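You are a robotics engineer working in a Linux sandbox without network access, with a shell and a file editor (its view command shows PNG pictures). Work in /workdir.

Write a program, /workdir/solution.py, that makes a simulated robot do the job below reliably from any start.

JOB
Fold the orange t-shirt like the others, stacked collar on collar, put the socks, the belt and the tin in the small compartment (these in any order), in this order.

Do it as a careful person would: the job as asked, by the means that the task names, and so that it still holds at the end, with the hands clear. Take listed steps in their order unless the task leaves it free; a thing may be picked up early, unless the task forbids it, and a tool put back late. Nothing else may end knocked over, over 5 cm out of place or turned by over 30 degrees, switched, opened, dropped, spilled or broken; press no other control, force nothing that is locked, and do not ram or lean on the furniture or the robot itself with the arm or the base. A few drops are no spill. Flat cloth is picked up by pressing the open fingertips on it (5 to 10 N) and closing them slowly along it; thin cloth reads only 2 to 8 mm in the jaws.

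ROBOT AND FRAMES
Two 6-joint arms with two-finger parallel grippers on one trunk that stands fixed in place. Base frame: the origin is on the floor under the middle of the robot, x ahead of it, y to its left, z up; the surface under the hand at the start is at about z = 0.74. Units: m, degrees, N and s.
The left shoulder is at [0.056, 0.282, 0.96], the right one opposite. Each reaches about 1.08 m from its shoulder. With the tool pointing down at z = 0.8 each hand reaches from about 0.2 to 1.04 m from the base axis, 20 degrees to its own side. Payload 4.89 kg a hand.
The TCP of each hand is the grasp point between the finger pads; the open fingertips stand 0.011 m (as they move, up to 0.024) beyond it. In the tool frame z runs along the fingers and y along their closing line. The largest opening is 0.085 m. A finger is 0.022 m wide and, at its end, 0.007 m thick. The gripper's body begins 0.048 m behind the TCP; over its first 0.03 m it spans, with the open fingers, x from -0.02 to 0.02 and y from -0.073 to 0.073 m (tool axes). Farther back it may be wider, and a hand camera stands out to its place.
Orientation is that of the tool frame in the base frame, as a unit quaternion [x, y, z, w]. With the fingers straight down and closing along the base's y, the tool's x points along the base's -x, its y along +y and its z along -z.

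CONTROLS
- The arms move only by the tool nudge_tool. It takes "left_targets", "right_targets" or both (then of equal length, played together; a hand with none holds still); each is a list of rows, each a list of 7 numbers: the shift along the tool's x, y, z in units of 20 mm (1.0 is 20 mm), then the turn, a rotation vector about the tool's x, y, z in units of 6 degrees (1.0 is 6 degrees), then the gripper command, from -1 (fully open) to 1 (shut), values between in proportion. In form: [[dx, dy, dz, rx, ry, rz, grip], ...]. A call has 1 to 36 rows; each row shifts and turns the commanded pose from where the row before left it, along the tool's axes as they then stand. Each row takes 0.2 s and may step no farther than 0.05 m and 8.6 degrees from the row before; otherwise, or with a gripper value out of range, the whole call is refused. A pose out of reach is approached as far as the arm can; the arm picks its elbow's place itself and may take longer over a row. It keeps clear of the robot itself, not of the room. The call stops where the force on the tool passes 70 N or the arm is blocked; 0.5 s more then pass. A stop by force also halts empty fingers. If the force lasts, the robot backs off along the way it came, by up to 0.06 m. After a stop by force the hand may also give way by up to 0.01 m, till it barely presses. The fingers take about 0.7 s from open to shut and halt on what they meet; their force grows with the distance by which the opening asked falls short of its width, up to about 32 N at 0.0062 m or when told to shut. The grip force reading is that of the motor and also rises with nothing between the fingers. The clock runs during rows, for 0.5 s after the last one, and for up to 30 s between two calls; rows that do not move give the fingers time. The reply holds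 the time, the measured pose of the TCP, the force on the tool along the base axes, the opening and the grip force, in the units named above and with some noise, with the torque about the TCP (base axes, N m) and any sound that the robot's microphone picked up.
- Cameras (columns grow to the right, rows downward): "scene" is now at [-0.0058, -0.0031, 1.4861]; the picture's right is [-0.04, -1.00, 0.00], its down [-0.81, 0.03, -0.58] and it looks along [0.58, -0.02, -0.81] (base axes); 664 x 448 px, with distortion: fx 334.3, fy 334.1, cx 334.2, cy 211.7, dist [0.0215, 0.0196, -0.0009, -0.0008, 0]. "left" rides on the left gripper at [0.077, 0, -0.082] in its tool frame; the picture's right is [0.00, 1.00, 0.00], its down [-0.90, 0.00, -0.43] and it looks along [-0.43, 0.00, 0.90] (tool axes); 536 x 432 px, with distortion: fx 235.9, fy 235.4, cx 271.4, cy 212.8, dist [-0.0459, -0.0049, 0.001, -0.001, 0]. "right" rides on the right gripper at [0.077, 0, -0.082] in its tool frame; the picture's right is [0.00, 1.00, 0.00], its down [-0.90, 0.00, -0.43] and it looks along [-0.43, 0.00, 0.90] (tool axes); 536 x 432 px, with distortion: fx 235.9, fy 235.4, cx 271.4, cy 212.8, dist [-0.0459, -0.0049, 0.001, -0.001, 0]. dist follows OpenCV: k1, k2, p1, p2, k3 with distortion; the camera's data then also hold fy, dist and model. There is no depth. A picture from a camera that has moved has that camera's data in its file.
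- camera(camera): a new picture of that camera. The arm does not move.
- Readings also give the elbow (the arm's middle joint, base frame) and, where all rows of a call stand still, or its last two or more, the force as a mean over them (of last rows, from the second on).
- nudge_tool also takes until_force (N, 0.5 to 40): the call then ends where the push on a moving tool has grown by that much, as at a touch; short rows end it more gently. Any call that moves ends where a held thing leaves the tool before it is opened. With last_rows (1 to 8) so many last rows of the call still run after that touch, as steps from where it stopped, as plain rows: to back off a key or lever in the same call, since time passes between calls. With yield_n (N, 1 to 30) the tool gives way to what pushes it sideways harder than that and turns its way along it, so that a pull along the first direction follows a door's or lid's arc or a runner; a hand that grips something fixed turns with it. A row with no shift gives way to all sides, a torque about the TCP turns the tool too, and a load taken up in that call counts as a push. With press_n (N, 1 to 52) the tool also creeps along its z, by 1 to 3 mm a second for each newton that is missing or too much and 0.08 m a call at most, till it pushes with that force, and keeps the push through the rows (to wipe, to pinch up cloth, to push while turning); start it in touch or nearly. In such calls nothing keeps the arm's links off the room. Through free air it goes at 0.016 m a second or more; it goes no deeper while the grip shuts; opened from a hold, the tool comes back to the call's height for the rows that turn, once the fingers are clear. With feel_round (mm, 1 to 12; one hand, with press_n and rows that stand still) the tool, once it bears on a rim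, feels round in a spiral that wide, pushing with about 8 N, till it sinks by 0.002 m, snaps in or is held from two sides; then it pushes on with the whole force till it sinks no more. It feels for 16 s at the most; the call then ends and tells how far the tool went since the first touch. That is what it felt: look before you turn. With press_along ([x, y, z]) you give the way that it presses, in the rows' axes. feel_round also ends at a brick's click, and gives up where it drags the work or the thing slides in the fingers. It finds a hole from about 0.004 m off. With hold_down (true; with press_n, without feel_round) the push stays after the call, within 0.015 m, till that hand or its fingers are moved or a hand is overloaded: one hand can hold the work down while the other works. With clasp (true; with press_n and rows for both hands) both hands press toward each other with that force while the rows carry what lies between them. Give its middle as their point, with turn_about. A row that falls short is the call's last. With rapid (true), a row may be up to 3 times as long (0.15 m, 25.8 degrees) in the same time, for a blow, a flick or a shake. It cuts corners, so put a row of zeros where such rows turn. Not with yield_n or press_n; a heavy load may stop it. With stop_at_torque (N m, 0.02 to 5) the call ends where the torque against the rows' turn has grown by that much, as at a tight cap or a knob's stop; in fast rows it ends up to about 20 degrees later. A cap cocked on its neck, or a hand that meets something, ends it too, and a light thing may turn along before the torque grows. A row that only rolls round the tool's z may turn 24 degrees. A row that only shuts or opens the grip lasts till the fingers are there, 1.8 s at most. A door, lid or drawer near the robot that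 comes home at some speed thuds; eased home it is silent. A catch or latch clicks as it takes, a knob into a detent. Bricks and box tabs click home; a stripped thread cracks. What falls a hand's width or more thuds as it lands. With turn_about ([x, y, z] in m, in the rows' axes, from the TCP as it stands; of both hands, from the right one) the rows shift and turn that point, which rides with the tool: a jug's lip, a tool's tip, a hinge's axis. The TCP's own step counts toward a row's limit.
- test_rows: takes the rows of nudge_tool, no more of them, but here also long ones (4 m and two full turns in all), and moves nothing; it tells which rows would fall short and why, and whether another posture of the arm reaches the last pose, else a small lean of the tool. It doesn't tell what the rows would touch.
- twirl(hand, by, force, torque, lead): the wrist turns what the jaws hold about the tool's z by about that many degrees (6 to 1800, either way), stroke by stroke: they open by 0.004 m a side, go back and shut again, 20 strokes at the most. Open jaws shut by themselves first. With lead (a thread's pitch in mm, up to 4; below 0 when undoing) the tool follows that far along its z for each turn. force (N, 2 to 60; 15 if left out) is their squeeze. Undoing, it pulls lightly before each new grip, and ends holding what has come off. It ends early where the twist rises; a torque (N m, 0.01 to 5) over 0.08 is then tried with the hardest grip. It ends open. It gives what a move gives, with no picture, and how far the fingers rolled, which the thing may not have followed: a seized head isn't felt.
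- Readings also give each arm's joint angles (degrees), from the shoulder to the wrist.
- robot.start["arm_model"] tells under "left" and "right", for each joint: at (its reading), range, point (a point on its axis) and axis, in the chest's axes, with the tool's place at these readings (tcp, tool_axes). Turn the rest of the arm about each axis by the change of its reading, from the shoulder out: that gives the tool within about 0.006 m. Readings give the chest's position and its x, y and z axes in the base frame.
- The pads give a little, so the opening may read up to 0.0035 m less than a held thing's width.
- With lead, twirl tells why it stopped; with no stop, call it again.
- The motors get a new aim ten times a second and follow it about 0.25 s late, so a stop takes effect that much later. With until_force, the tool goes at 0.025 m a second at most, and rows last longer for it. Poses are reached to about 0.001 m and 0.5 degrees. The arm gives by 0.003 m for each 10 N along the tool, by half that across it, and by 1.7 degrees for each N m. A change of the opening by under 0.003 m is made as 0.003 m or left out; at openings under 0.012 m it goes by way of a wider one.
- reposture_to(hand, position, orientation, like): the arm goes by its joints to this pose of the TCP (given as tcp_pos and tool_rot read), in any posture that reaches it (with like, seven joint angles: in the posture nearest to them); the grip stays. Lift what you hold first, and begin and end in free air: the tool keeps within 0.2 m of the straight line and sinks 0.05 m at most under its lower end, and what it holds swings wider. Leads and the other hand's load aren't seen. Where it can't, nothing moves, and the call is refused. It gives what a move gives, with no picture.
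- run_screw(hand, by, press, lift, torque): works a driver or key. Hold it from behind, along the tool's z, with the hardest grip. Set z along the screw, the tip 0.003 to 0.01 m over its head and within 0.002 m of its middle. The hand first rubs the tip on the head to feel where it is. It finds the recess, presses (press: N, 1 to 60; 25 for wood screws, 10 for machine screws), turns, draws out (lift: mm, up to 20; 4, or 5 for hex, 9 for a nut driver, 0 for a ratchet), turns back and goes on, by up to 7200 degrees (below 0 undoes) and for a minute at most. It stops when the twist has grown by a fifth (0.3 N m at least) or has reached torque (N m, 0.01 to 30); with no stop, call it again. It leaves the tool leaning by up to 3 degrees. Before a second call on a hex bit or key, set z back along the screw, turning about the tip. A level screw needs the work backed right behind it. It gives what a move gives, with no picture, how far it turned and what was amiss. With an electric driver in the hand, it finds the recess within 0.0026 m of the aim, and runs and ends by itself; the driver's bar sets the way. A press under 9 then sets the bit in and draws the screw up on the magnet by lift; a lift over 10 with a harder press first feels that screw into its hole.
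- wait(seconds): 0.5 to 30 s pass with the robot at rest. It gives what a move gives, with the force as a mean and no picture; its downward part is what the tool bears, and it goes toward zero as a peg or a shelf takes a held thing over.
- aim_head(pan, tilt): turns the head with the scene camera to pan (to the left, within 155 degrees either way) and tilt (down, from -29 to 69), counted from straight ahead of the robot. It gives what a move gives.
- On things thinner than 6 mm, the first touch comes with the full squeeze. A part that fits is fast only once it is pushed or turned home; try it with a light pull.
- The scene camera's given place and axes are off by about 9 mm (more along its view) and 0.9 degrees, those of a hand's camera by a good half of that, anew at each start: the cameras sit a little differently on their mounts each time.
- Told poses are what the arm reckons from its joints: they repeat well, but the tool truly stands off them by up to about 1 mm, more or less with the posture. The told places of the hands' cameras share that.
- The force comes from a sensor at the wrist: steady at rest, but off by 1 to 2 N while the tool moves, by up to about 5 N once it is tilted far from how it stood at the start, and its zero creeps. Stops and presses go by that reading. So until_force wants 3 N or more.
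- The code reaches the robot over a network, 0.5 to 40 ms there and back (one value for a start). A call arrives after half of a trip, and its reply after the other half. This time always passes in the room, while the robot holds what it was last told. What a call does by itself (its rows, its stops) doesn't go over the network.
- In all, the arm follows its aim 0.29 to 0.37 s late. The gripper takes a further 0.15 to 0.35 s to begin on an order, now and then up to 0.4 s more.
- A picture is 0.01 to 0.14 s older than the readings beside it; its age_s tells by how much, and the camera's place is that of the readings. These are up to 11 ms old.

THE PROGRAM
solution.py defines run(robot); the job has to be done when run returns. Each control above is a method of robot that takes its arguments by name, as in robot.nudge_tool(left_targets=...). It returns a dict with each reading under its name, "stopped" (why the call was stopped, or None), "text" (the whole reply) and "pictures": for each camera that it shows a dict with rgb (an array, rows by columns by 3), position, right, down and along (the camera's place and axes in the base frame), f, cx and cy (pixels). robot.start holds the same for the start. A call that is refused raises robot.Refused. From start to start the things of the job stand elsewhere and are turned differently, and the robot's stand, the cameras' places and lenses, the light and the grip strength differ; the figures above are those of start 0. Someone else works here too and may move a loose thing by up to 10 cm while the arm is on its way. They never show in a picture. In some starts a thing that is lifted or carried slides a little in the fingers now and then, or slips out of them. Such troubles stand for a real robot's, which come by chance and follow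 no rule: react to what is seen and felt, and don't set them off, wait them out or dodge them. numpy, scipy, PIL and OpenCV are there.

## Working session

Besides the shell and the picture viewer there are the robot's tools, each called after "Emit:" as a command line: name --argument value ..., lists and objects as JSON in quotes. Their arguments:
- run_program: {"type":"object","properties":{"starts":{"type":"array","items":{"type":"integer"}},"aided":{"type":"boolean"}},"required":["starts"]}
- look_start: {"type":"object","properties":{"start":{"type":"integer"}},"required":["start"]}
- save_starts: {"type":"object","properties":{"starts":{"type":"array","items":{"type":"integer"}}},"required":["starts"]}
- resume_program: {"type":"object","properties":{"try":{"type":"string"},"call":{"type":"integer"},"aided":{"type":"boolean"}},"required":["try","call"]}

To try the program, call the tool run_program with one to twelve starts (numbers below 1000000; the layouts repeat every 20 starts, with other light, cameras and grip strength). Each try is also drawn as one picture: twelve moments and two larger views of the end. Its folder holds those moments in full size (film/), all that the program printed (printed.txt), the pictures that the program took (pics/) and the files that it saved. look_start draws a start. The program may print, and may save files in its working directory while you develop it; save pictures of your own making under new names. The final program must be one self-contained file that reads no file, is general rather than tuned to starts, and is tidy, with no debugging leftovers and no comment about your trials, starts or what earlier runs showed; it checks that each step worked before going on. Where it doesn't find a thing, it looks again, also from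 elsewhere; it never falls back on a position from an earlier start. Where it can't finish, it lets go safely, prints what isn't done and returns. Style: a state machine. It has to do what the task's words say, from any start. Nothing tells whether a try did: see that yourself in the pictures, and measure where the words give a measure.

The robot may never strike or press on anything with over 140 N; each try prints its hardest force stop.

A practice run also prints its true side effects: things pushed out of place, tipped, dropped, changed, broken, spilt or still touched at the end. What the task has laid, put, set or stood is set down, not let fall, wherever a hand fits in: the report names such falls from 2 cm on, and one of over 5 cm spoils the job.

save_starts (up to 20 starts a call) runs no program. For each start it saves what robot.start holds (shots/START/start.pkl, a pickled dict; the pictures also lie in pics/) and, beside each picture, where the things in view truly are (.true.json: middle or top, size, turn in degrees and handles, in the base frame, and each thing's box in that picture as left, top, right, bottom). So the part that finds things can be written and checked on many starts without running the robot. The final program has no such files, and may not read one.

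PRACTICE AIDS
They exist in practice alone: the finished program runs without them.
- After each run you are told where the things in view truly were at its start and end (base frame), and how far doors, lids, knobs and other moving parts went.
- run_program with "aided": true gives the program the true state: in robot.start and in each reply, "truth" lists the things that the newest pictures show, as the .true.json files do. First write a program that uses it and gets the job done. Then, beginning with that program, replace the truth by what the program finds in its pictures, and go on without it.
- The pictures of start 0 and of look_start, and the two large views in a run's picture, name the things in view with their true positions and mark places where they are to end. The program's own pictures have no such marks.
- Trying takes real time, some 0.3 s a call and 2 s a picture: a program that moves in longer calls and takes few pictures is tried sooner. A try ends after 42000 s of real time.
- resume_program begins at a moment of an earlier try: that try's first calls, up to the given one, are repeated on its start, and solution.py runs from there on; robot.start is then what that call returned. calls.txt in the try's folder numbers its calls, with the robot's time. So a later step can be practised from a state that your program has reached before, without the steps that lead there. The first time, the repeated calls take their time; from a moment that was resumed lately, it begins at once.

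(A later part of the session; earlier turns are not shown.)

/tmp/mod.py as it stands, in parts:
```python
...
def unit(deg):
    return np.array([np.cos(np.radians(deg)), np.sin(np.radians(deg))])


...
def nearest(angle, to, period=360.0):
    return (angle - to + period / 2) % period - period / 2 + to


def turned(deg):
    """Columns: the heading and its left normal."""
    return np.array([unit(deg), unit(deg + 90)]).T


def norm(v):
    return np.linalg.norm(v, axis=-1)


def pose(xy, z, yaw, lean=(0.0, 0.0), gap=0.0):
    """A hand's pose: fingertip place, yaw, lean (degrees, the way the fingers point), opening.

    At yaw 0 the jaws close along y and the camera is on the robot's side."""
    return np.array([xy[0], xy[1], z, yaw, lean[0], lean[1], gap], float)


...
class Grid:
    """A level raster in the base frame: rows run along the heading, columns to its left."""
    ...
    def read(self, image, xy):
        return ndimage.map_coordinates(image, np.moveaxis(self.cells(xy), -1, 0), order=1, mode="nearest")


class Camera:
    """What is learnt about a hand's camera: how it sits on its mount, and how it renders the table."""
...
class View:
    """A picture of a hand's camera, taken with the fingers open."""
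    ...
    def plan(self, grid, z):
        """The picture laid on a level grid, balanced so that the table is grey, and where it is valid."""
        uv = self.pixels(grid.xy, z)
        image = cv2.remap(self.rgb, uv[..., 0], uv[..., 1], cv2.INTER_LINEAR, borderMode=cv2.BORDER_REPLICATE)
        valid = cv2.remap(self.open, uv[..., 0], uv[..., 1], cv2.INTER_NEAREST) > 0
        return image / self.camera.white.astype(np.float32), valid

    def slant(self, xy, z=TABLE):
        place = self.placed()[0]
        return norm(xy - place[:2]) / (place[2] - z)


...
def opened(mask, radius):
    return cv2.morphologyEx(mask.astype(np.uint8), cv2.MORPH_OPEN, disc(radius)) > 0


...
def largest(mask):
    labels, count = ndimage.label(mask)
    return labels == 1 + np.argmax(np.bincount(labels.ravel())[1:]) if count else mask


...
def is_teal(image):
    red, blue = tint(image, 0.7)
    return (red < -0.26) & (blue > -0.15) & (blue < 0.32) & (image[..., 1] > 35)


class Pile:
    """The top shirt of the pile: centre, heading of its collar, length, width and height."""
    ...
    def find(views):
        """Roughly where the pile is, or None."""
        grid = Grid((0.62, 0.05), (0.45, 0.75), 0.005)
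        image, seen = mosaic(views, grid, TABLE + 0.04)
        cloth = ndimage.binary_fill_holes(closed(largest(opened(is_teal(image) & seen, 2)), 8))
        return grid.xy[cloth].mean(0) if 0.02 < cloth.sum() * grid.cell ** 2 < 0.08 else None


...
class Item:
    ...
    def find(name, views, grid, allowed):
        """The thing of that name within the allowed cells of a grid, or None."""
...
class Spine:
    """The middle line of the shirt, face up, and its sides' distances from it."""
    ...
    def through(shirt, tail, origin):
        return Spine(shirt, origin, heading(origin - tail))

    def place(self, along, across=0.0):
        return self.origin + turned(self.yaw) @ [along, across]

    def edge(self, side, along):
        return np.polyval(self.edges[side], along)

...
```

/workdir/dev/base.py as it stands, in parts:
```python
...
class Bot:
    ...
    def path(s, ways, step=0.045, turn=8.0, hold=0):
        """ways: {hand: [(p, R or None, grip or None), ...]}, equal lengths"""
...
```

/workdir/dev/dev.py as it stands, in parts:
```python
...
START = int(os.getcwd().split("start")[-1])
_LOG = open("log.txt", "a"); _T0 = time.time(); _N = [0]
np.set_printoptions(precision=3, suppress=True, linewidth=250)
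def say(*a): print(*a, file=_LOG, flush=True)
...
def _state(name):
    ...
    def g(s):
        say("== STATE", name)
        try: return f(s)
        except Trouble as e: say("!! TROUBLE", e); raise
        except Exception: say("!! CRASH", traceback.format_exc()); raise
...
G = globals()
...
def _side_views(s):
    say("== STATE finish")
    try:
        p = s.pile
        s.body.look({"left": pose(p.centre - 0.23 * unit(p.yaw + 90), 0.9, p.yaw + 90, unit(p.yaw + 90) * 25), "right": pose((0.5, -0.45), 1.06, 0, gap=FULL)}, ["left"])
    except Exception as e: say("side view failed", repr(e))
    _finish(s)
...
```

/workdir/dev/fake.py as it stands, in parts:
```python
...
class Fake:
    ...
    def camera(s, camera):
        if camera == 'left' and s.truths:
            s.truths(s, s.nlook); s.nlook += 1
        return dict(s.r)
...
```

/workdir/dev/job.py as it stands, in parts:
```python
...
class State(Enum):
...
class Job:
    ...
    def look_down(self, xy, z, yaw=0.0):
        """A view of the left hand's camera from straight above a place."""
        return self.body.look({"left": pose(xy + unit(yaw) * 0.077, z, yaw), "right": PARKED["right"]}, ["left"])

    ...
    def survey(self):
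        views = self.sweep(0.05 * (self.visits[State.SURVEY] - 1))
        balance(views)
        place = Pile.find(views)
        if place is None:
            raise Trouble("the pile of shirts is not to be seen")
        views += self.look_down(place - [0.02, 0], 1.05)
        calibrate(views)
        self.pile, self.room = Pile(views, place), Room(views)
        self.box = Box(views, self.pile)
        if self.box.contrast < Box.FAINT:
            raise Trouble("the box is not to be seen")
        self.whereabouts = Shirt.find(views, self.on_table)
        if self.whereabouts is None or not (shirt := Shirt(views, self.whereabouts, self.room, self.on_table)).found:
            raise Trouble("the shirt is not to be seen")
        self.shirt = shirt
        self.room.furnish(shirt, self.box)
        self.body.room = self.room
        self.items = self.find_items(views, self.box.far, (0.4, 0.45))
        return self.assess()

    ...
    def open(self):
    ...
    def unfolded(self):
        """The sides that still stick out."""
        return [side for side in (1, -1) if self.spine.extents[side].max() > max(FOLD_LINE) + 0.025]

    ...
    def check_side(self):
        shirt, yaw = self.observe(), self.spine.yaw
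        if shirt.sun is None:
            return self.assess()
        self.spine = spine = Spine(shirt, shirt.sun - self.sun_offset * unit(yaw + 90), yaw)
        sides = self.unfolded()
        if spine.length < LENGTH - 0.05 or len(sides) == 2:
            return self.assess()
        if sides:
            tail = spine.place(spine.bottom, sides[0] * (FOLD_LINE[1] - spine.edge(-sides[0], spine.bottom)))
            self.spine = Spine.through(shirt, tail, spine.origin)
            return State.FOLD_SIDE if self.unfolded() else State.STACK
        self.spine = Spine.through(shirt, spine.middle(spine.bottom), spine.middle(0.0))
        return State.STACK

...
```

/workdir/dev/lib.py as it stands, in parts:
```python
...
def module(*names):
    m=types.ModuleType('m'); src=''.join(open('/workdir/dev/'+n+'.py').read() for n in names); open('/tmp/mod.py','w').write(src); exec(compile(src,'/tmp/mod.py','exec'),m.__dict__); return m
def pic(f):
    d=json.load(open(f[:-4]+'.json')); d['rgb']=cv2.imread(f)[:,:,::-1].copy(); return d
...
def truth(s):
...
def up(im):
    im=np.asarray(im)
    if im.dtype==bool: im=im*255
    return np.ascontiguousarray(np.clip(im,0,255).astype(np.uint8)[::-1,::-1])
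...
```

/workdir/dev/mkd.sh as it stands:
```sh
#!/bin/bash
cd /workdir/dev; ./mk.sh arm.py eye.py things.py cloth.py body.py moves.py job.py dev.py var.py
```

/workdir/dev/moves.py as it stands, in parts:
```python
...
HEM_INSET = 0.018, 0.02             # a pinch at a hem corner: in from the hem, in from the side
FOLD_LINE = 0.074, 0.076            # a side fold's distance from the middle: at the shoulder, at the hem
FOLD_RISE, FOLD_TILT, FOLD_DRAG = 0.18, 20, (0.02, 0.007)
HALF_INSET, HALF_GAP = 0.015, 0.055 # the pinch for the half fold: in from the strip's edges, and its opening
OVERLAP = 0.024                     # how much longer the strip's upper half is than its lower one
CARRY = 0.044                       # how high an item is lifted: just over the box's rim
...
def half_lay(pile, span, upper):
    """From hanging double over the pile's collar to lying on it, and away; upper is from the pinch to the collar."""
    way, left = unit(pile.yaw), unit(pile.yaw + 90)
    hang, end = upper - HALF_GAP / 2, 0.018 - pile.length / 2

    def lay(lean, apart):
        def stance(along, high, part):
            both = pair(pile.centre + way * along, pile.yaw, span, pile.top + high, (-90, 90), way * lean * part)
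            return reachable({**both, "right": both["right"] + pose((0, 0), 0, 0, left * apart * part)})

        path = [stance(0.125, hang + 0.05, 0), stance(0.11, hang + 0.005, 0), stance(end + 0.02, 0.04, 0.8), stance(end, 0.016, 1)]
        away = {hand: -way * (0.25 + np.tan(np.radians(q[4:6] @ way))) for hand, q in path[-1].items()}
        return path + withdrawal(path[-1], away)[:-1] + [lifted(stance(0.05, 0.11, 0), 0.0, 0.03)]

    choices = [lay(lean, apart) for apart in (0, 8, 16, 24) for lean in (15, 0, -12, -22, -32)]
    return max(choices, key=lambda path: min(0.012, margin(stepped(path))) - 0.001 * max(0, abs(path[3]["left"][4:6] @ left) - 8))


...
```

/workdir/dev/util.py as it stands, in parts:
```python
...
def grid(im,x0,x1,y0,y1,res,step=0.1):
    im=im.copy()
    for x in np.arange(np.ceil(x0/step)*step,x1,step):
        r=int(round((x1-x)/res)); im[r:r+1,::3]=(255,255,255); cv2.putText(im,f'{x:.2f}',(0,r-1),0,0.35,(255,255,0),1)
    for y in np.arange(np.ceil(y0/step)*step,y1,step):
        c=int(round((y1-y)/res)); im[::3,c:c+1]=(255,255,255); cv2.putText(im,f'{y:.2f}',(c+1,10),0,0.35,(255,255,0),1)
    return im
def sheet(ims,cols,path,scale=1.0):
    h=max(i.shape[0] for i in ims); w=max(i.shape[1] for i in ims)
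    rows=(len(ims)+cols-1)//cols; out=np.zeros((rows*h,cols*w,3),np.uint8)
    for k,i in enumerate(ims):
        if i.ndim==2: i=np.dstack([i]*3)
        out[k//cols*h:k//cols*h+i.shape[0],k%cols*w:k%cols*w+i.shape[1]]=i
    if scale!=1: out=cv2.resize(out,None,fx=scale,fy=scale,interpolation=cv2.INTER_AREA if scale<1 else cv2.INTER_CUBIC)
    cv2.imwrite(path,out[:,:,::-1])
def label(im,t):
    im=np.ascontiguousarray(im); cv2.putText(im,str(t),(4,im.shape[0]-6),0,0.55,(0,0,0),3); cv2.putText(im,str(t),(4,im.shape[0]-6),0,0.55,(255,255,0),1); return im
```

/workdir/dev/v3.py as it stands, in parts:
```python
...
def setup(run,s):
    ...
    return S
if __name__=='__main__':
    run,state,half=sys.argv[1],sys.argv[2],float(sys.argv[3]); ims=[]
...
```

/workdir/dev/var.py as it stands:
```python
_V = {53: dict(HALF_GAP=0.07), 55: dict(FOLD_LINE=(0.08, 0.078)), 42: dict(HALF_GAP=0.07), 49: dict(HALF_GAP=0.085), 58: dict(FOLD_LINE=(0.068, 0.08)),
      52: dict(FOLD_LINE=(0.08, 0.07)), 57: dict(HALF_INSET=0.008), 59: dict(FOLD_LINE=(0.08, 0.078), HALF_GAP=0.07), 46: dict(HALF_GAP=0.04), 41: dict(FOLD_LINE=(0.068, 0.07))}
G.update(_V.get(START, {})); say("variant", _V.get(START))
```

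View /tmp/a.png

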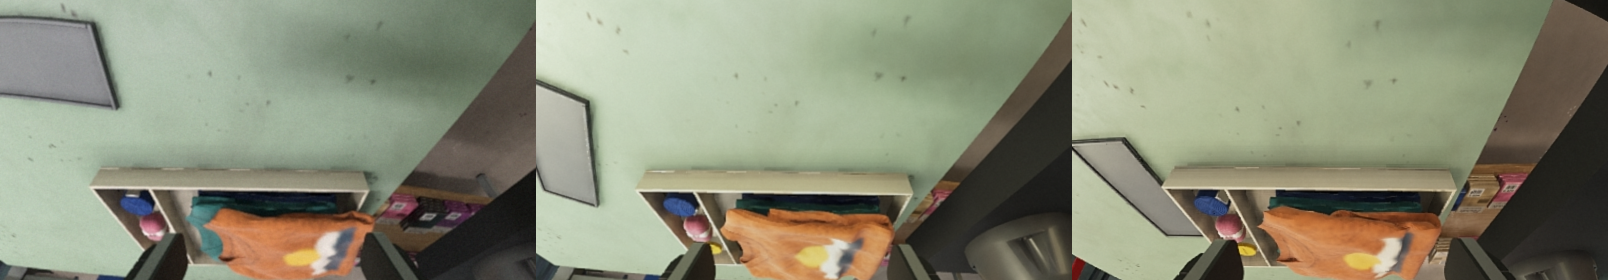

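```bash
cd /workdir/dev; for s in 53 55 59; do grep "> survey\|> track" ../runs/012_start$s/log.txt | cut -c1-200; grep "TRUTH gift" ../runs/012_start$s/log.txt | cut -c1-200| sed -n '1p;$p'; python3 -c "
from lib import *
T=truth($s); p=T['folded t-shirt']; print({k:p[k] for k in p if k!='box'})"; done; cat things.py
```

```text
  > survey (7.3s): pile [0.521 0.447] 10.5 0.259 0.189 0.788 box [0.747 0.484] 8.5 0.236 0.074 0.37
  > track (0.1s): True 0.40 [0.747 0.484] 8.5
  > track (0.1s): True 0.40 [0.747 0.484] 8.5
  > track (0.1s): True 0.40 [0.747 0.484] 8.5
  > track (0.0s): True 0.40 [0.747 0.484] 8.5
  > track (0.1s): True 0.40 [0.747 0.484] 8.5
   TRUTH gift box {'centre': [0.575, 0.456, 0.758], 'yaw': -81.0, 'tilt': 0}
   TRUTH gift box {'centre': [0.575, 0.456, 0.758], 'yaw': -81.0, 'tilt': 0}
{'name': 'folded t-shirt', 'centre': [0.537, 0.449, 0.775], 'size': [0.189, 0.229, 0.021], 'yaw': -80.0, 'tilt': 0, 'foot_top_z': [0.765, 0.786]}
  > survey (7.0s): pile [0.372 0.501] 8.5 0.232 0.206 0.782 box [0.586 0.533] 8.0 0.237 0.075 0.33
  > track (0.1s): True 0.40 [0.586 0.533] 8.0
  > track (0.1s): True 0.39 [0.586 0.533] 8.0
  > track (0.0s): True 0.40 [0.586 0.533] 8.0
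  > track (0.1s): True 0.40 [0.586 0.533] 8.0
  > track (0.1s): True 0.40 [0.586 0.533] 8.0
   TRUTH gift box {'centre': [0.414, 0.508, 0.758], 'yaw': -82.0, 'tilt': 0}
   TRUTH gift box {'centre': [0.413, 0.508, 0.758], 'yaw': -82.0, 'tilt': 0}
{'name': 'folded t-shirt', 'centre': [0.376, 0.502, 0.775], 'size': [0.189, 0.229, 0.021], 'yaw': -82.0, 'tilt': 0, 'foot_top_z': [0.765, 0.786]}
  > survey (7.5s): pile [0.424 0.323] -2.6 0.224 0.193 0.788 box [0.639 0.312] -3.6 0.236 0.075 0.38
  > track (0.0s): True 0.40 [0.639 0.312] -3.6
  > track (0.0s): True 0.40 [0.639 0.312] -3.6
  > track (0.0s): True 0.40 [0.639 0.312] -3.6
  > track (0.0s): True 0.40 [0.639 0.312] -3.6
  > track (0.0s): True 0.40 [0.639 0.312] -3.6
   TRUTH gift box {'centre': [0.465, 0.321, 0.758], 'yaw': -94.0, 'tilt': 0}
   TRUTH gift box {'centre': [0.465, 0.321, 0.758], 'yaw': -94.0, 'tilt': 0}
{'name': 'folded t-shirt', 'centre': [0.427, 0.323, 0.775], 'size': [0.189, 0.229, 0.021], 'yaw': -93.0, 'tilt': 0, 'foot_top_z': [0.765, 0.786]}


# ---------------------------------------------------------------- the table and what stands on it

def mosaic(views, grid, z):
    """Each cell as the view most nearly above it shows it, and where any view does."""
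    plans = [v.plan(grid, z) for v in views]
    slants = np.array([np.where(valid, v.slant(grid.xy, z), np.inf) for v, (_, valid) in zip(views, plans)])
    image = np.take_along_axis(np.array([im for im, _ in plans]), slants.argmin(0)[None, ..., None], 0)[0]
    return image, np.isfinite(slants.min(0))


def level_of(views, grid, region, levels):
    """The height at which the views agree best on a region."""
    def agreement(z):
        marks = []
        for view in views:
            image, valid = view.plan(grid, z)
            logs = np.log(image + 10)
            marks.append((cv2.GaussianBlur(logs, (0, 0), 1.0) - cv2.GaussianBlur(logs, (0, 0), 3.0), valid & region))
        pairs = [(a[p & q].ravel(), b[p & q].ravel()) for i, (a, p) in enumerate(marks) for b, q in marks[:i]]
        return sum(a @ b for a, b in pairs) / (sum(np.sqrt((a @ a) * (b @ b)) for a, b in pairs) + 1e-9)
    return float(levels[np.argmax(ndimage.gaussian_filter1d([agreement(z) for z in levels], 1.0, mode="nearest"))])


def crossing(places, values, level):
    """Where values first fall through a level, or None."""
    k = np.flatnonzero((values[:-1] >= level) & (values[1:] < level))
    return np.interp(level, values[[k[0] + 1, k[0]]], places[[k[0] + 1, k[0]]]) if len(k) else None


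def is_yellow(image):
    red, blue = tint(image, 0.7)
    return (blue < -0.16) & (red > -0.08) & (red < -0.62 * blue) & (image[..., 0] > 70)


def is_pink(image):
    red, blue = tint(image, 0.7)
    return (red > 0.24) & (blue > 0.12) & (image[..., 0] > 50)


def is_blue(image):
    red, blue = tint(image, 0.7)
    return (blue > 0.36) & (red < 0.05) & (image[..., 2] > 35)


def is_teal(image):
    red, blue = tint(image, 0.7)
    return (red < -0.26) & (blue > -0.15) & (blue < 0.32) & (image[..., 1] > 35)


class Pile:
    """The top shirt of the pile: centre, heading of its collar, length, width and height."""
    ROUNDING = 0.008        # how far its rounded edges and its highest crease stand beyond what is seen

    def __init__(self, views, centre):
        grid = Grid(centre, (0.17, 0.17), 0.002)
        level = level_of(views, grid, norm(grid.xy - centre) < 0.085, TABLE + np.arange(0.01, 0.1, 0.002))
        image, _ = min(views, key=lambda v: v.slant(centre) + 9 * (1 - v.plan(grid, level)[1].mean())).plan(grid, level)
        cloth = largest(opened(is_teal(image), 1))
        hull = cv2.convexHull(np.float32(grid.xy[cloth]))[:, 0]
        inside = cv2.fillPoly(np.zeros(grid.shape, np.uint8), [np.int32(grid.cells(hull)[:, ::-1])], 1) > 0
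        sun = grid.xy[largest(is_yellow(image) & inside)].mean(0)
        yaw = nearest(cv2.minAreaRect(hull)[2], heading(grid.xy[inside].mean(0) - sun), 90)
        u, v = ((grid.xy[inside] - centre) @ turned(yaw)).T
        bands = [np.abs(u - u.mean() - k) < 0.004 for k in np.linspace(-0.07, 0.07, 15)]
        slope, middle = np.polyfit([u[b].mean() for b in bands], [v[b].mean() for b in bands], 1)
        along = (u.min() + u.max()) / 2
        self.centre = centre + turned(yaw) @ [along, middle + slope * along]
        self.yaw = nearest(yaw + np.degrees(np.arctan(slope)), 0)
        self.length, self.width = np.array([np.ptp(u), np.ptp(v - slope * u)]) + grid.cell + self.ROUNDING
        self.top = level + self.ROUNDING

    @staticmethod
    def find(views):
        """Roughly where the pile is, or None."""
        grid = Grid((0.62, 0.05), (0.45, 0.75), 0.005)
        image, seen = mosaic(views, grid, TABLE + 0.04)
        cloth = ndimage.binary_fill_holes(closed(largest(opened(is_teal(image) & seen, 2)), 8))
        return grid.xy[cloth].mean(0) if 0.02 < cloth.sum() * grid.cell ** 2 < 0.08 else None


class Box:
    """The box round the pile: the middle of its far rim, its heading, its size and its small compartment's depth."""
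    FAINT = 0.15            # rims of less contrast than this are not the box's

    def __init__(self, views, pile):
        self.pile = pile
        grid = Grid(pile.centre + unit(pile.yaw) * (pile.length / 2 + 0.046), (0.065, 0.14), 0.002, pile.yaw)
        self.rim = level_of(views, grid, np.ones(grid.shape, bool), TABLE + np.arange(0.016, 0.08, 0.002))
        self.contrast, self.far, self.yaw, self.width, self.depth = self.fit(
            views, grid.centre + unit(pile.yaw) * 0.05, pile.yaw,
            pile.width + np.arange(0.012, 0.09, 0.001), np.arange(0.055, 0.11, 0.001))
        self.length = (self.far - pile.centre) @ unit(self.yaw) + pile.length / 2 + 0.021

    def track(self, views):
        """Finds the box again; if it has been moved, the pile goes with it. Returns whether it was seen."""
        size = np.array([self.width]), np.array([self.depth])
        fit = self.fit(views, self.far, self.yaw, *size)
        if fit[0] < self.FAINT:
            shifts = Grid((0, 0), (0.1, 0.1), 0.05).xy.reshape(-1, 2)
            fit = max((self.fit(views, self.far + shift, self.yaw, *size) for shift in shifts), key=lambda f: f[0])
        self.contrast, far, yaw = fit[:3]
        if self.contrast >= self.FAINT and (norm(far - self.far) > 0.004 or abs(yaw - self.yaw) > 1.5):
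            self.pile.centre = far + turned(yaw) @ self.local(self.pile.centre)
            self.pile.yaw += yaw - self.yaw
            self.far, self.yaw = far, yaw
        return self.contrast >= self.FAINT

    def fit(self, views, far, yaw, widths, depths):
        """The rims are thin bright lines that all views show in the same place."""
        grid = Grid(far - unit(yaw) * 0.05, (0.11, 0.19), 0.0015, yaw)
        lines, count = np.zeros(grid.shape), np.zeros(grid.shape)
        for view in views:
            image, valid = view.plan(grid, self.rim)
            grey = np.log(image[..., 0] + 20)
            lines += valid * np.clip(cv2.GaussianBlur(grey, (0, 0), 1.0) - cv2.GaussianBlur(grey, (0, 0), 3.0), -0.1, 0.1)
            count += valid
        lines /= np.maximum(count, 1)
        moves, fits = np.arange(-0.03, 0.03, 0.001)[:, None], []
        us, vs = np.arange(-0.15, 0.05, 0.001), np.arange(-0.18, 0.18, 0.001)
        for angle in yaw + np.arange(-7, 7.1, 0.5):
            axes = turned(angle)
            along, across = (grid.read(lines, far + np.stack(np.broadcast_arrays(*uv), -1) @ axes.T).mean(1) for uv in (
                (us[:, None], np.linspace(-0.09, 0.09, 30)), (np.linspace(-0.11, -0.01, 20), vs[:, None])))
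            ends = np.interp(moves, us, along) + np.interp(moves - depths, us, along)
            sides = np.interp(moves + widths / 2, vs, across) + np.interp(moves - widths / 2, vs, across)
            (u, deep), (v, wide) = (np.unravel_index(np.argmax(x), x.shape) for x in (ends, sides))
            fits.append((ends.max() + sides.max(), far + axes @ [moves[u, 0], moves[v, 0]], angle, widths[wide], depths[deep]))
        return max(fits, key=lambda f: f[0])

    def local(self, xy):
        return (xy - self.far) @ turned(self.yaw)

    def covers(self, xy, extra=0.0):
        u, v = np.moveaxis(self.local(xy), -1, 0)
        return (u < extra) & (u > -self.length - extra) & (np.abs(v) < self.width / 2 + extra)

    def slot(self, across):
        """A place on the middle line of the small compartment."""
        return self.far + turned(self.yaw) @ [-self.depth / 2, across]

    def holds(self, xy):
        """Whether places are within the small compartment."""
        u, v = np.moveaxis(self.local(xy), -1, 0)
        return (u < 0) & (u > -self.depth) & (np.abs(v) < self.width / 2)

    def free_slot(self, items):
        """The middle of the longest stretch of the small compartment that these items leave free."""
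        taken = sorted(tuple(self.local(item.centre)[1] + np.array([-0.5, 0.5]) * item.length) for item in items)
        ends = np.r_[-self.width / 2, np.ravel(taken), self.width / 2].reshape(-1, 2)
        return self.slot(ends[np.argmax(np.diff(ends))].mean())


class Room:
    """The table's free surface and the heights of the things on it."""
    LEVELS = np.array([0.0, 0.035, 0.07, 0.1])

    def __init__(self, views):
        self.grid = grid = Grid((0.62, 0.08), (0.55, 0.85), 0.005)
        self.empty = []
        for level in self.LEVELS:
            plans = [v.plan(grid, TABLE + level) for v in views]
            self.empty.append(np.any([is_table(im, 0.6) & valid for im, valid in plans], 0))
        bare = largest(opened(closed(self.empty[0], 1), 3))
        corners = cv2.boxPoints(cv2.minAreaRect(np.float32(np.argwhere(bare)[:, ::-1])))
        self.table = cv2.fillPoly(np.zeros(grid.shape, np.uint8), [np.int32(np.round(corners))], 1) > 0
        self.gaps = []
        self.edge = self.distance(~self.table)

    def distance(self, mask):
        """Signed distance (m) from a mask."""
        if not mask.any():
            return np.ones(mask.shape)
        return (ndimage.distance_transform_edt(~mask) - ndimage.distance_transform_edt(mask)) * self.grid.cell

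    def furnish(self, shirt, box):
        grid = self.grid
        boxed = box.covers(grid.xy, 0.003)
        rest = (self.edge > 0.02) & ~closed(self.empty[0], 1) & ~box.covers(grid.xy, 0.012)
        rest = opened(rest & ~grown(shirt.covers(grid.xy), 5), 3)
        solid = [grown(rest, 3) & ~closed(empty, 1) for empty in self.empty[1:]]
        layers = [rest | boxed, opened(solid[0], 2) | boxed] + [opened(s, 4) for s in solid[1:]]
        self.gaps = [self.distance(layer) for layer in layers]

    def hides(self, view, xy, z):
        """Where things may stand between a view and points at a height."""
        eye = view.placed()[0]
        hidden = np.zeros(xy.shape[:-1], bool)
        for gap, level in zip(self.gaps, TABLE + self.LEVELS):
            if level > z:
                hidden |= self.grid.read(gap, xy + (eye[:2] - xy) * (level - z) / (eye[2] - z)) < 0.02
        return hidden

    def room_for_cloth(self, xy):
        """Least distance of points (last but one axis) from the things and from the table's edge."""
        cells = np.clip(np.int32(self.grid.cells(xy) + 0.5), 0, np.array(self.grid.shape) - 1)
        return np.minimum(self.gaps[0], self.edge + 0.005)[cells[..., 0], cells[..., 1]].min(-1)

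    def room_for_hand(self, hand, poses):
        """Least distance of a hand from the things, over its poses."""
        centres, radii = ARMS[hand].balls(poses)
        centres, radii = centres[:, -HAND_BALLS:], radii[-HAND_BALLS:]
        return min((np.hypot(np.maximum(self.grid.read(gap, centres[..., :2]), 0),
                             np.maximum(centres[..., 2] - TABLE - level - 0.008, 0)) - radii).min()
                   for gap, level in zip(self.gaps, self.LEVELS))


ITEMS = {"socks": is_pink, "belt": is_blue, "tin": is_yellow}


class Item:
    """A small thing as seen from above: centre, the heading of its length, length and width."""
    HEIGHT = 0.02

    def __init__(self, points):
        hull = cv2.convexHull(np.float32(points))[:, 0]
        self.yaw = heading(np.linalg.eigh(np.cov(points.T))[1][:, 1])
        local = hull @ turned(self.yaw)
        self.centre = turned(self.yaw) @ (local.min(0) + local.max(0)) / 2
        self.length, self.width = np.ptp(local, axis=0)

    @staticmethod
    def find(name, views, grid, allowed):
        """The thing of that name within the allowed cells of a grid, or None."""
        image, seen = mosaic(views, grid, TABLE + Item.HEIGHT)
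        mask = ITEMS[name](image) & seen & allowed
        labels, count = ndimage.label(closed(opened(mask, 1), round(0.008 / grid.cell)))
        patches = sorted((grid.xy[labels == k] for k in range(1, count + 1)), key=len, reverse=True)
        for points in patches:
            if len(points) * grid.cell ** 2 > 0.0004:
                item = Item(points)
                if item.length < 0.1:
                    return item
        return None
```

```bash
cd /workdir/dev; cat > t21.py <<'EOF'
from v3 import *
import pickle
cases=[(r,os.path.basename(d).split('start')[1]) for r in ('010','012') for d in sorted(glob.glob(f'/workdir/runs/{r}_start*')) if os.path.isdir(d)]
out={}
for r,s in cases:
    S=setup(r,s); W=S[0]['views']
    out[r,s]=[(v.file,v.camera.mount.copy(),v.camera.white.copy()) for v in W]
pickle.dump(out,open('/workdir/dev/surveys.pkl','wb'))
EOF
time python3 t21.py; cat > t22.py <<'EOF'
from lib import *
import pickle
m=module('arm','eye','things','cloth')
D=pickle.load(open('/workdir/dev/surveys.pkl','rb'))
def load(k):
    W=[]
    for f,mo,wh in D[k]:
        c=m.Camera(); c.mount,c.white=mo,wh; W.append(m.View(pic(f),c))
    return W
if __name__=='__main__':
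  ims=[]
  for k in D:
    W=load(k); T=truth(int(k[1])); t=T['folded t-shirt']; place=m.Pile.find(W[:8]); p=m.Pile(W,place); yaw=m.nearest(t['yaw']+90,0,180)
    e=(p.centre-t['centre'][:2])@m.turned(yaw)
    print(k,e,f"{p.yaw-yaw:.1f} L{p.length:.3f} W{p.width:.3f} top{p.top:.3f}")
    if k[1] in sys.argv[1:]:
        g=m.Grid(t['centre'],(0.17,0.17),0.0012,yaw); im,_=W[-1].plan(g,p.top-0.008); mk=m.is_teal(im)
        im=np.uint8(np.clip(im*1.3,0,255)); cv2.drawContours(im,cv2.findContours(np.uint8(mk),cv2.RETR_LIST,cv2.CHAIN_APPROX_NONE)[0],-1,(255,0,0)); ims.append(label(up(im),k[1]))
  if ims: sheet(ims,4,'/tmp/a.png')
EOF
python3 t22.py 53 55 59 50
```

```text
('010', '80') [-0.003  0.001] 0.3 L0.229 W0.197 top0.784
('010', '82') [-0.004 -0.001] 0.6 L0.227 W0.192 top0.786
('010', '85') [0. 0.] 0.1 L0.227 W0.189 top0.786
('010', '87') [-0.005 -0.002] 0.9 L0.228 W0.189 top0.784
('010', '89') [-0.002  0.002] 0.3 L0.230 W0.193 top0.782
('010', '90') [-0.004  0.002] -0.5 L0.231 W0.203 top0.782
('010', '91') [-0.004 -0.001] 0.6 L0.226 W0.186 top0.786
('010', '92') [-0.004 -0.002] 0.8 L0.225 W0.192 top0.784
('010', '93') [-0.002  0.001] 0.5 L0.229 W0.190 top0.786
('010', '94') [-0.002 -0.002] 0.5 L0.226 W0.193 top0.784
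('010', '95') [-0.003 -0.001] 0.7 L0.232 W0.206 top0.782
('010', '98') [-0.005 -0.001] 1.5 L0.229 W0.190 top0.786
('012', '41') [-0.001 -0.001] 0.8 L0.228 W0.192 top0.788
('012', '42') [-0.004 -0.002] 0.8 L0.227 W0.193 top0.788
('012', '46') [-0.003 -0.002] 0.1 L0.224 W0.188 top0.784
('012', '49') [-0.001  0.001] 0.9 L0.229 W0.191 top0.784
('012', '50') [-0.004 -0.001] -0.0 L0.234 W0.194 top0.780
('012', '51') [-0.002 -0.001] 0.6 L0.227 W0.189 top0.786
('012', '52') [-0.003 -0.002] 0.7 L0.226 W0.192 top0.784
('012', '53') [-0.016  0.   ] 0.6 L0.253 W0.189 top0.788
('012', '55') [-0.004 -0.001] 0.4 L0.230 W0.205 top0.784
('012', '57') [-0.002  0.   ] 0.9 L0.230 W0.193 top0.786
('012', '58') [-0.002 -0.001] 1.6 L0.226 W0.191 top0.786
('012', '59') [-0.003  0.   ] -0.2 L0.227 W0.194 top0.786
real	1m24.633s
user	1m21.590s
sys	0m5.617s
```

View /tmp/a.png

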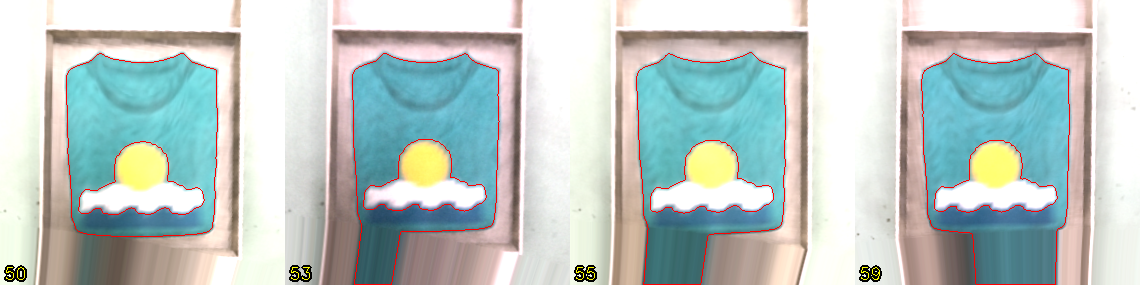

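```bash
cd /workdir/dev; python3 - <<'EOF'
s=open('things.py').read()
s=s.replace('''        image, _ = min(views, key=lambda v: v.slant(centre) + 9 * (1 - v.plan(grid, level)[1].mean())).plan(grid, level)
        cloth = largest(opened(is_teal(image), 1))
''','''        near = norm(grid.xy - centre) < 0.135
        image, valid = min(views, key=lambda v: v.slant(centre) + 9 * (1 - v.plan(grid, level)[1][near].mean())).plan(grid, level)
        cloth = largest(opened(is_teal(image) & valid, 1))
''')
open('things.py','w').write(s)
s=open('job.py').read()
s=s.replace("self.look_down(place - [0.02, 0], 1.05)","self.look_down(place - [0.045, 0], 1.06)")
open('job.py','w').write(s)
EOF
python3 t22.py | awk '{print}' | tr '\n' ';' | cut -c1-1500; ls ../runs/012_start59 ../runs/012_start59/film; python3 -c "
import cv2,glob
for f in sorted(glob.glob('/workdir/runs/012_start59/film/*'))[-3:]: print(f, cv2.imread(f).shape if f.endswith('png') else '')"
```

```text
('010', '80') [-0.003  0.001] 0.9 L0.231 W0.192 top0.784;('010', '82') [-0.002 -0.001] 0.3 L0.229 W0.188 top0.786;('010', '85') [-0.001 -0.   ] 0.4 L0.229 W0.188 top0.786;('010', '87') [-0.005 -0.002] 1.0 L0.228 W0.189 top0.784;('010', '89') [-0.002  0.002] 1.1 L0.230 W0.192 top0.782;('010', '90') [-0.003  0.002] 1.5 L0.233 W0.192 top0.782;('010', '91') [-0.004 -0.002] 0.6 L0.226 W0.187 top0.786;('010', '92') [-0.003 -0.001] 1.8 L0.224 W0.189 top0.784;('010', '93') [-0.002  0.001] 0.5 L0.229 W0.190 top0.786;('010', '94') [-0.001 -0.001] 1.3 L0.227 W0.187 top0.784;('010', '95') [-0.002 -0.001] 0.7 L0.232 W0.193 top0.782;('010', '98') [-0.004 -0.002] 1.4 L0.228 W0.190 top0.786;('012', '41') [-0.001  0.   ] 0.7 L0.229 W0.188 top0.788;('012', '42') [-0.003 -0.001] 0.2 L0.226 W0.187 top0.788;('012', '46') [-0.002 -0.002] 0.5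 L0.226 W0.188 top0.784;('012', '49') [-0.001  0.001] 1.1 L0.228 W0.190 top0.784;('012', '50') [-0.004 -0.001] -0.0 L0.234 W0.194 top0.780;('012', '51') [-0.001 -0.001] 0.8 L0.224 W0.188 top0.786;('012', '52') [-0.004 -0.002] 0.8 L0.228 W0.188 top0.784;('012', '53') [-0.002  0.001] 0.4 L0.226 W0.189 top0.788;('012', '55') [-0.002 -0.001] 1.2 L0.229 W0.192 top0.784;('012', '57') [-0.005  0.001] 1.0 L0.228 W0.190 top0.786;('012', '58') [-0.002 -0.001] 1.6 L0.226 W0.191 top0.786;('012', '59') [-0.002  0.   ] 0.4 L0.229 W0.189 top0.786;
../runs/012_start59:
calls.txt
film
film.png
log.txt
pics
printed.txt
solution.py

../runs/012_start59/film:
00_0s.png
01_11s.png
02_34s.png
03_52s.png
04_66s.png
05_86s.png
06_97s.png
07_119s.png
08_140s.png
09_157s.png
10_185s.png
11_203s.png
/workdir/runs/012_start59/film/09_157s.png (400, 640, 3)
/workdir/runs/012_start59/film/10_185s.png (400, 640, 3)
/workdir/runs/012_start59/film/11_203s.png (400, 640, 3)
```

View /workdir/runs/012_start59/film.png

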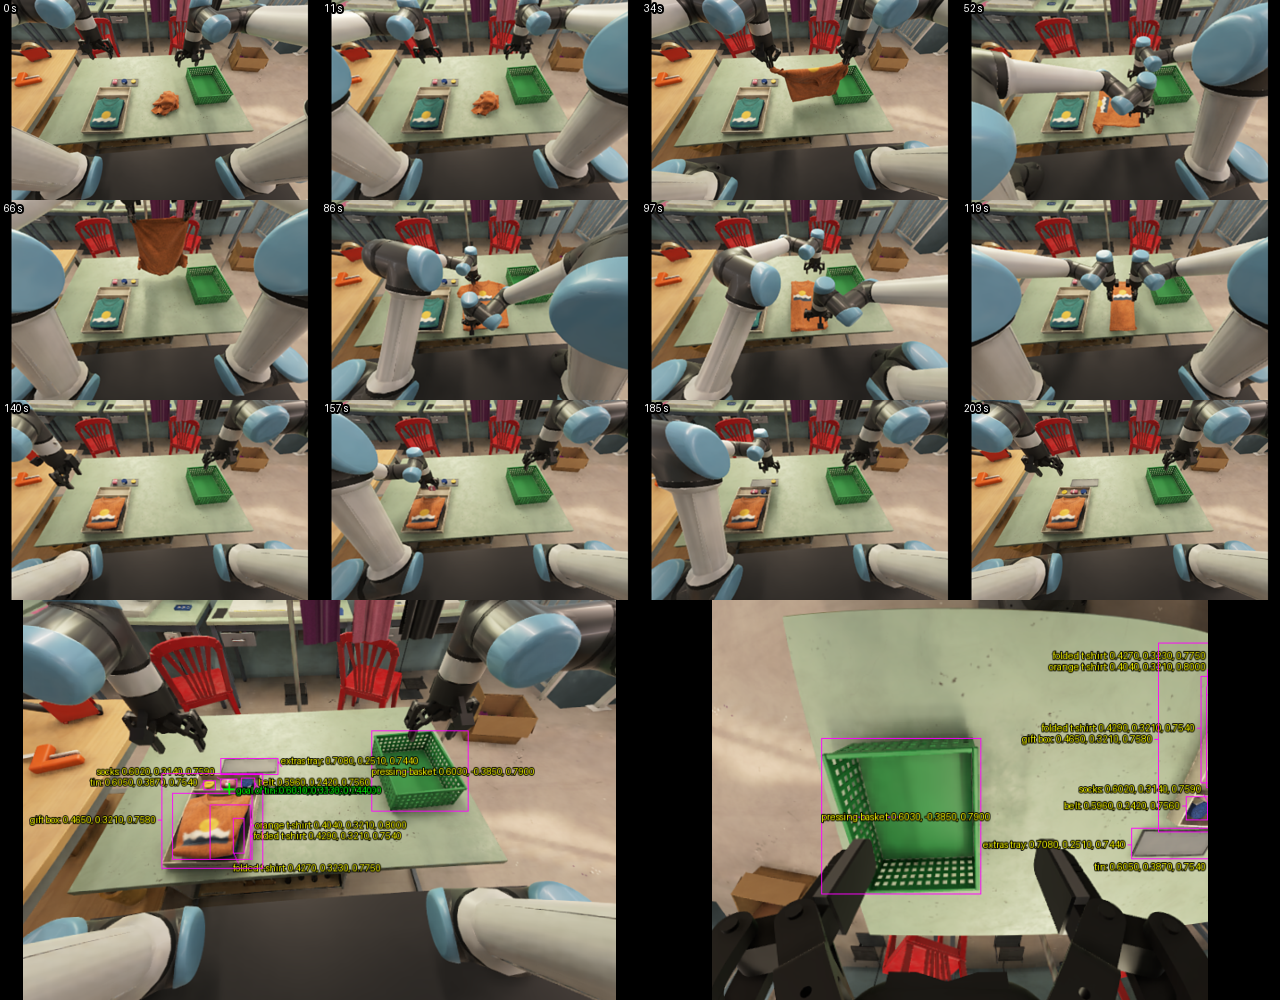

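```bash
cd /workdir/dev; python3 - <<'EOF'
import cv2,glob,numpy as np
fs=sorted(glob.glob('/workdir/runs/012_start59/pics/*.png'))
print([f.split('/')[-1] for f in fs[-14:]])
a=[f for f in fs if f.split('/')[-1][:3] in ('072','074','071','073')]
print(a)
ims=[cv2.resize(cv2.imread(f)[0:300,100:440],None,fx=2,fy=2,interpolation=cv2.INTER_CUBIC) for f in a]
cv2.imwrite('/tmp/a.png',np.hstack(ims))
EOF
```

```text
['081_right.png', '090_left.png', '092_left.png', '094_left.png', '096_left.png', '099_left.png', '108_left.png', '111_left.png', '113_left.png', '122_left.png', '124_left.png', '127_left.png', '136_left.png', '138_left.png']
['/workdir/runs/012_start59/pics/074_left.png']
```

```bash
cd /workdir/dev; python3 - <<'EOF'
s=open('moves.py').read()
s=s.replace("FOLD_LINE = 0.074, 0.076 ","FOLD_LINE = 0.075, 0.079 ")
s=s.replace("HALF_INSET, HALF_GAP = 0.015, 0.055 #","HALF_INSET, HALF_GAP = 0.015, 0.07  #")
s=s.replace("OVERLAP = 0.024 ","OVERLAP = 0.012 ")
s=s.replace("0.018 - pile.length / 2","0.027 - pile.length / 2")
open('moves.py','w').write(s)
s=open('job.py').read()
s=s.replace('''            tail = spine.place(spine.bottom, sides[0] * (FOLD_LINE[1] - spine.edge(-sides[0], spine.bottom)))
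            self.spine = Spine.through(shirt, tail, spine.origin)
''','''            tail, chest = (spine.place(along, sides[0] * share * (line - spine.edge(-sides[0], along)))
                           for along, line, share in ((spine.bottom, FOLD_LINE[1], 1.0), (0.0, FOLD_LINE[0] + 0.005, 0.6)))
            self.spine = Spine.through(shirt, tail, chest)
''')
s=s.replace("max(FOLD_LINE) + 0.025]","max(FOLD_LINE) + 0.035]")
open('job.py','w').write(s)
s=open('dev.py').read()
s=s.replace('''        say("== STATE", name)
''','''        if time.time() - _T0 > REAL_CAP: say("== STATE timeout"); return State.STUCK
        say("== STATE", name)
''').replace("_LOG = open","REAL_CAP = 6600\n_LOG = open")
s=s.replace('''pose(p.centre - 0.23 * unit(p.yaw + 90), 0.9, p.yaw + 90, unit(p.yaw + 90) * 25)''','''pose(p.centre - 0.13 * unit(p.yaw + 90), 0.865, p.yaw + 90, unit(p.yaw + 90) * 25)''')
open('dev.py','w').write(s)
open('var.py','w').write('''_V = {54: dict(HALF_GAP=0.085), 48: dict(HALF_GAP=0.085), 44: dict(HALF_GAP=0.055), 56: dict(HALF_INSET=0.022)}
G.update(_V.get(START, {})); say("variant", _V.get(START))
''')
EOF
grep -n "0.027 - pile\|^FOLD_LINE\|^OVERLAP\|^HALF_INSET" moves.py; ./mkd.sh; timeout 550 python3 fake2.py 62 69 70 73 2>&1 | tail -12 | cut -c1-250
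```

```text
9:FOLD_LINE = 0.075, 0.079            # a side fold's distance from the middle: at the shoulder, at the hem
11:HALF_INSET, HALF_GAP = 0.015, 0.07  # the pinch for the half fold: in from the strip's edges, and its opening
12:OVERLAP = 0.012                     # how much longer the strip's upper half is than its lower one
132:    hang, end = upper - HALF_GAP / 2, 0.027 - pile.length / 2
62 A t=116 [' (0.6s): (([ 0.6 , -0.06]), -70) room 0.040 cost 0.012', ' (0.3s): (([ 0.58, -0.02]), 98) room 0.025 cost 0.010', ' (0.5s): (([ 0.6 , -0.02]), 5) room 0.016 cost 0.000'] 
    []
69 B t=117 [' (0.9s): (([ 0.46, -0.1 ]), -40) room -0.007 cost 0.003', ' (0.5s): (([0.54, 0.02]), 98) room -0.007 cost 0.000', ' (1.9s): (([0.62, 0.01]), 5) room -0.010 cost 0.003'] 
    []
70 A t=117 [' (1.6s): (([0.46, 0.11]), 60) room 0.020 cost 0.009', ' (0.2s): (([0.44, 0.1 ]), 75) room 0.025 cost 0.000', ' (5.2s): (([0.68, 0.05]), -5) room 0.005 cost 0.014'] 
    []
73 B t=120 [' (0.4s): (([ 0.64, -0.02]), -30) room 0.057 cost 0.000', ' (2.1s): (([ 0.68, -0.01]), 98) room 0.040 cost 0.006', ' (0.5s): (([ 0.6 , -0.02]), 0) room 0.030 cost 0.000'] 
    ['spread:n29 sl0.009 cl0.004 rm0.030 lean25']
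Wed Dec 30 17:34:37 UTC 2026
```

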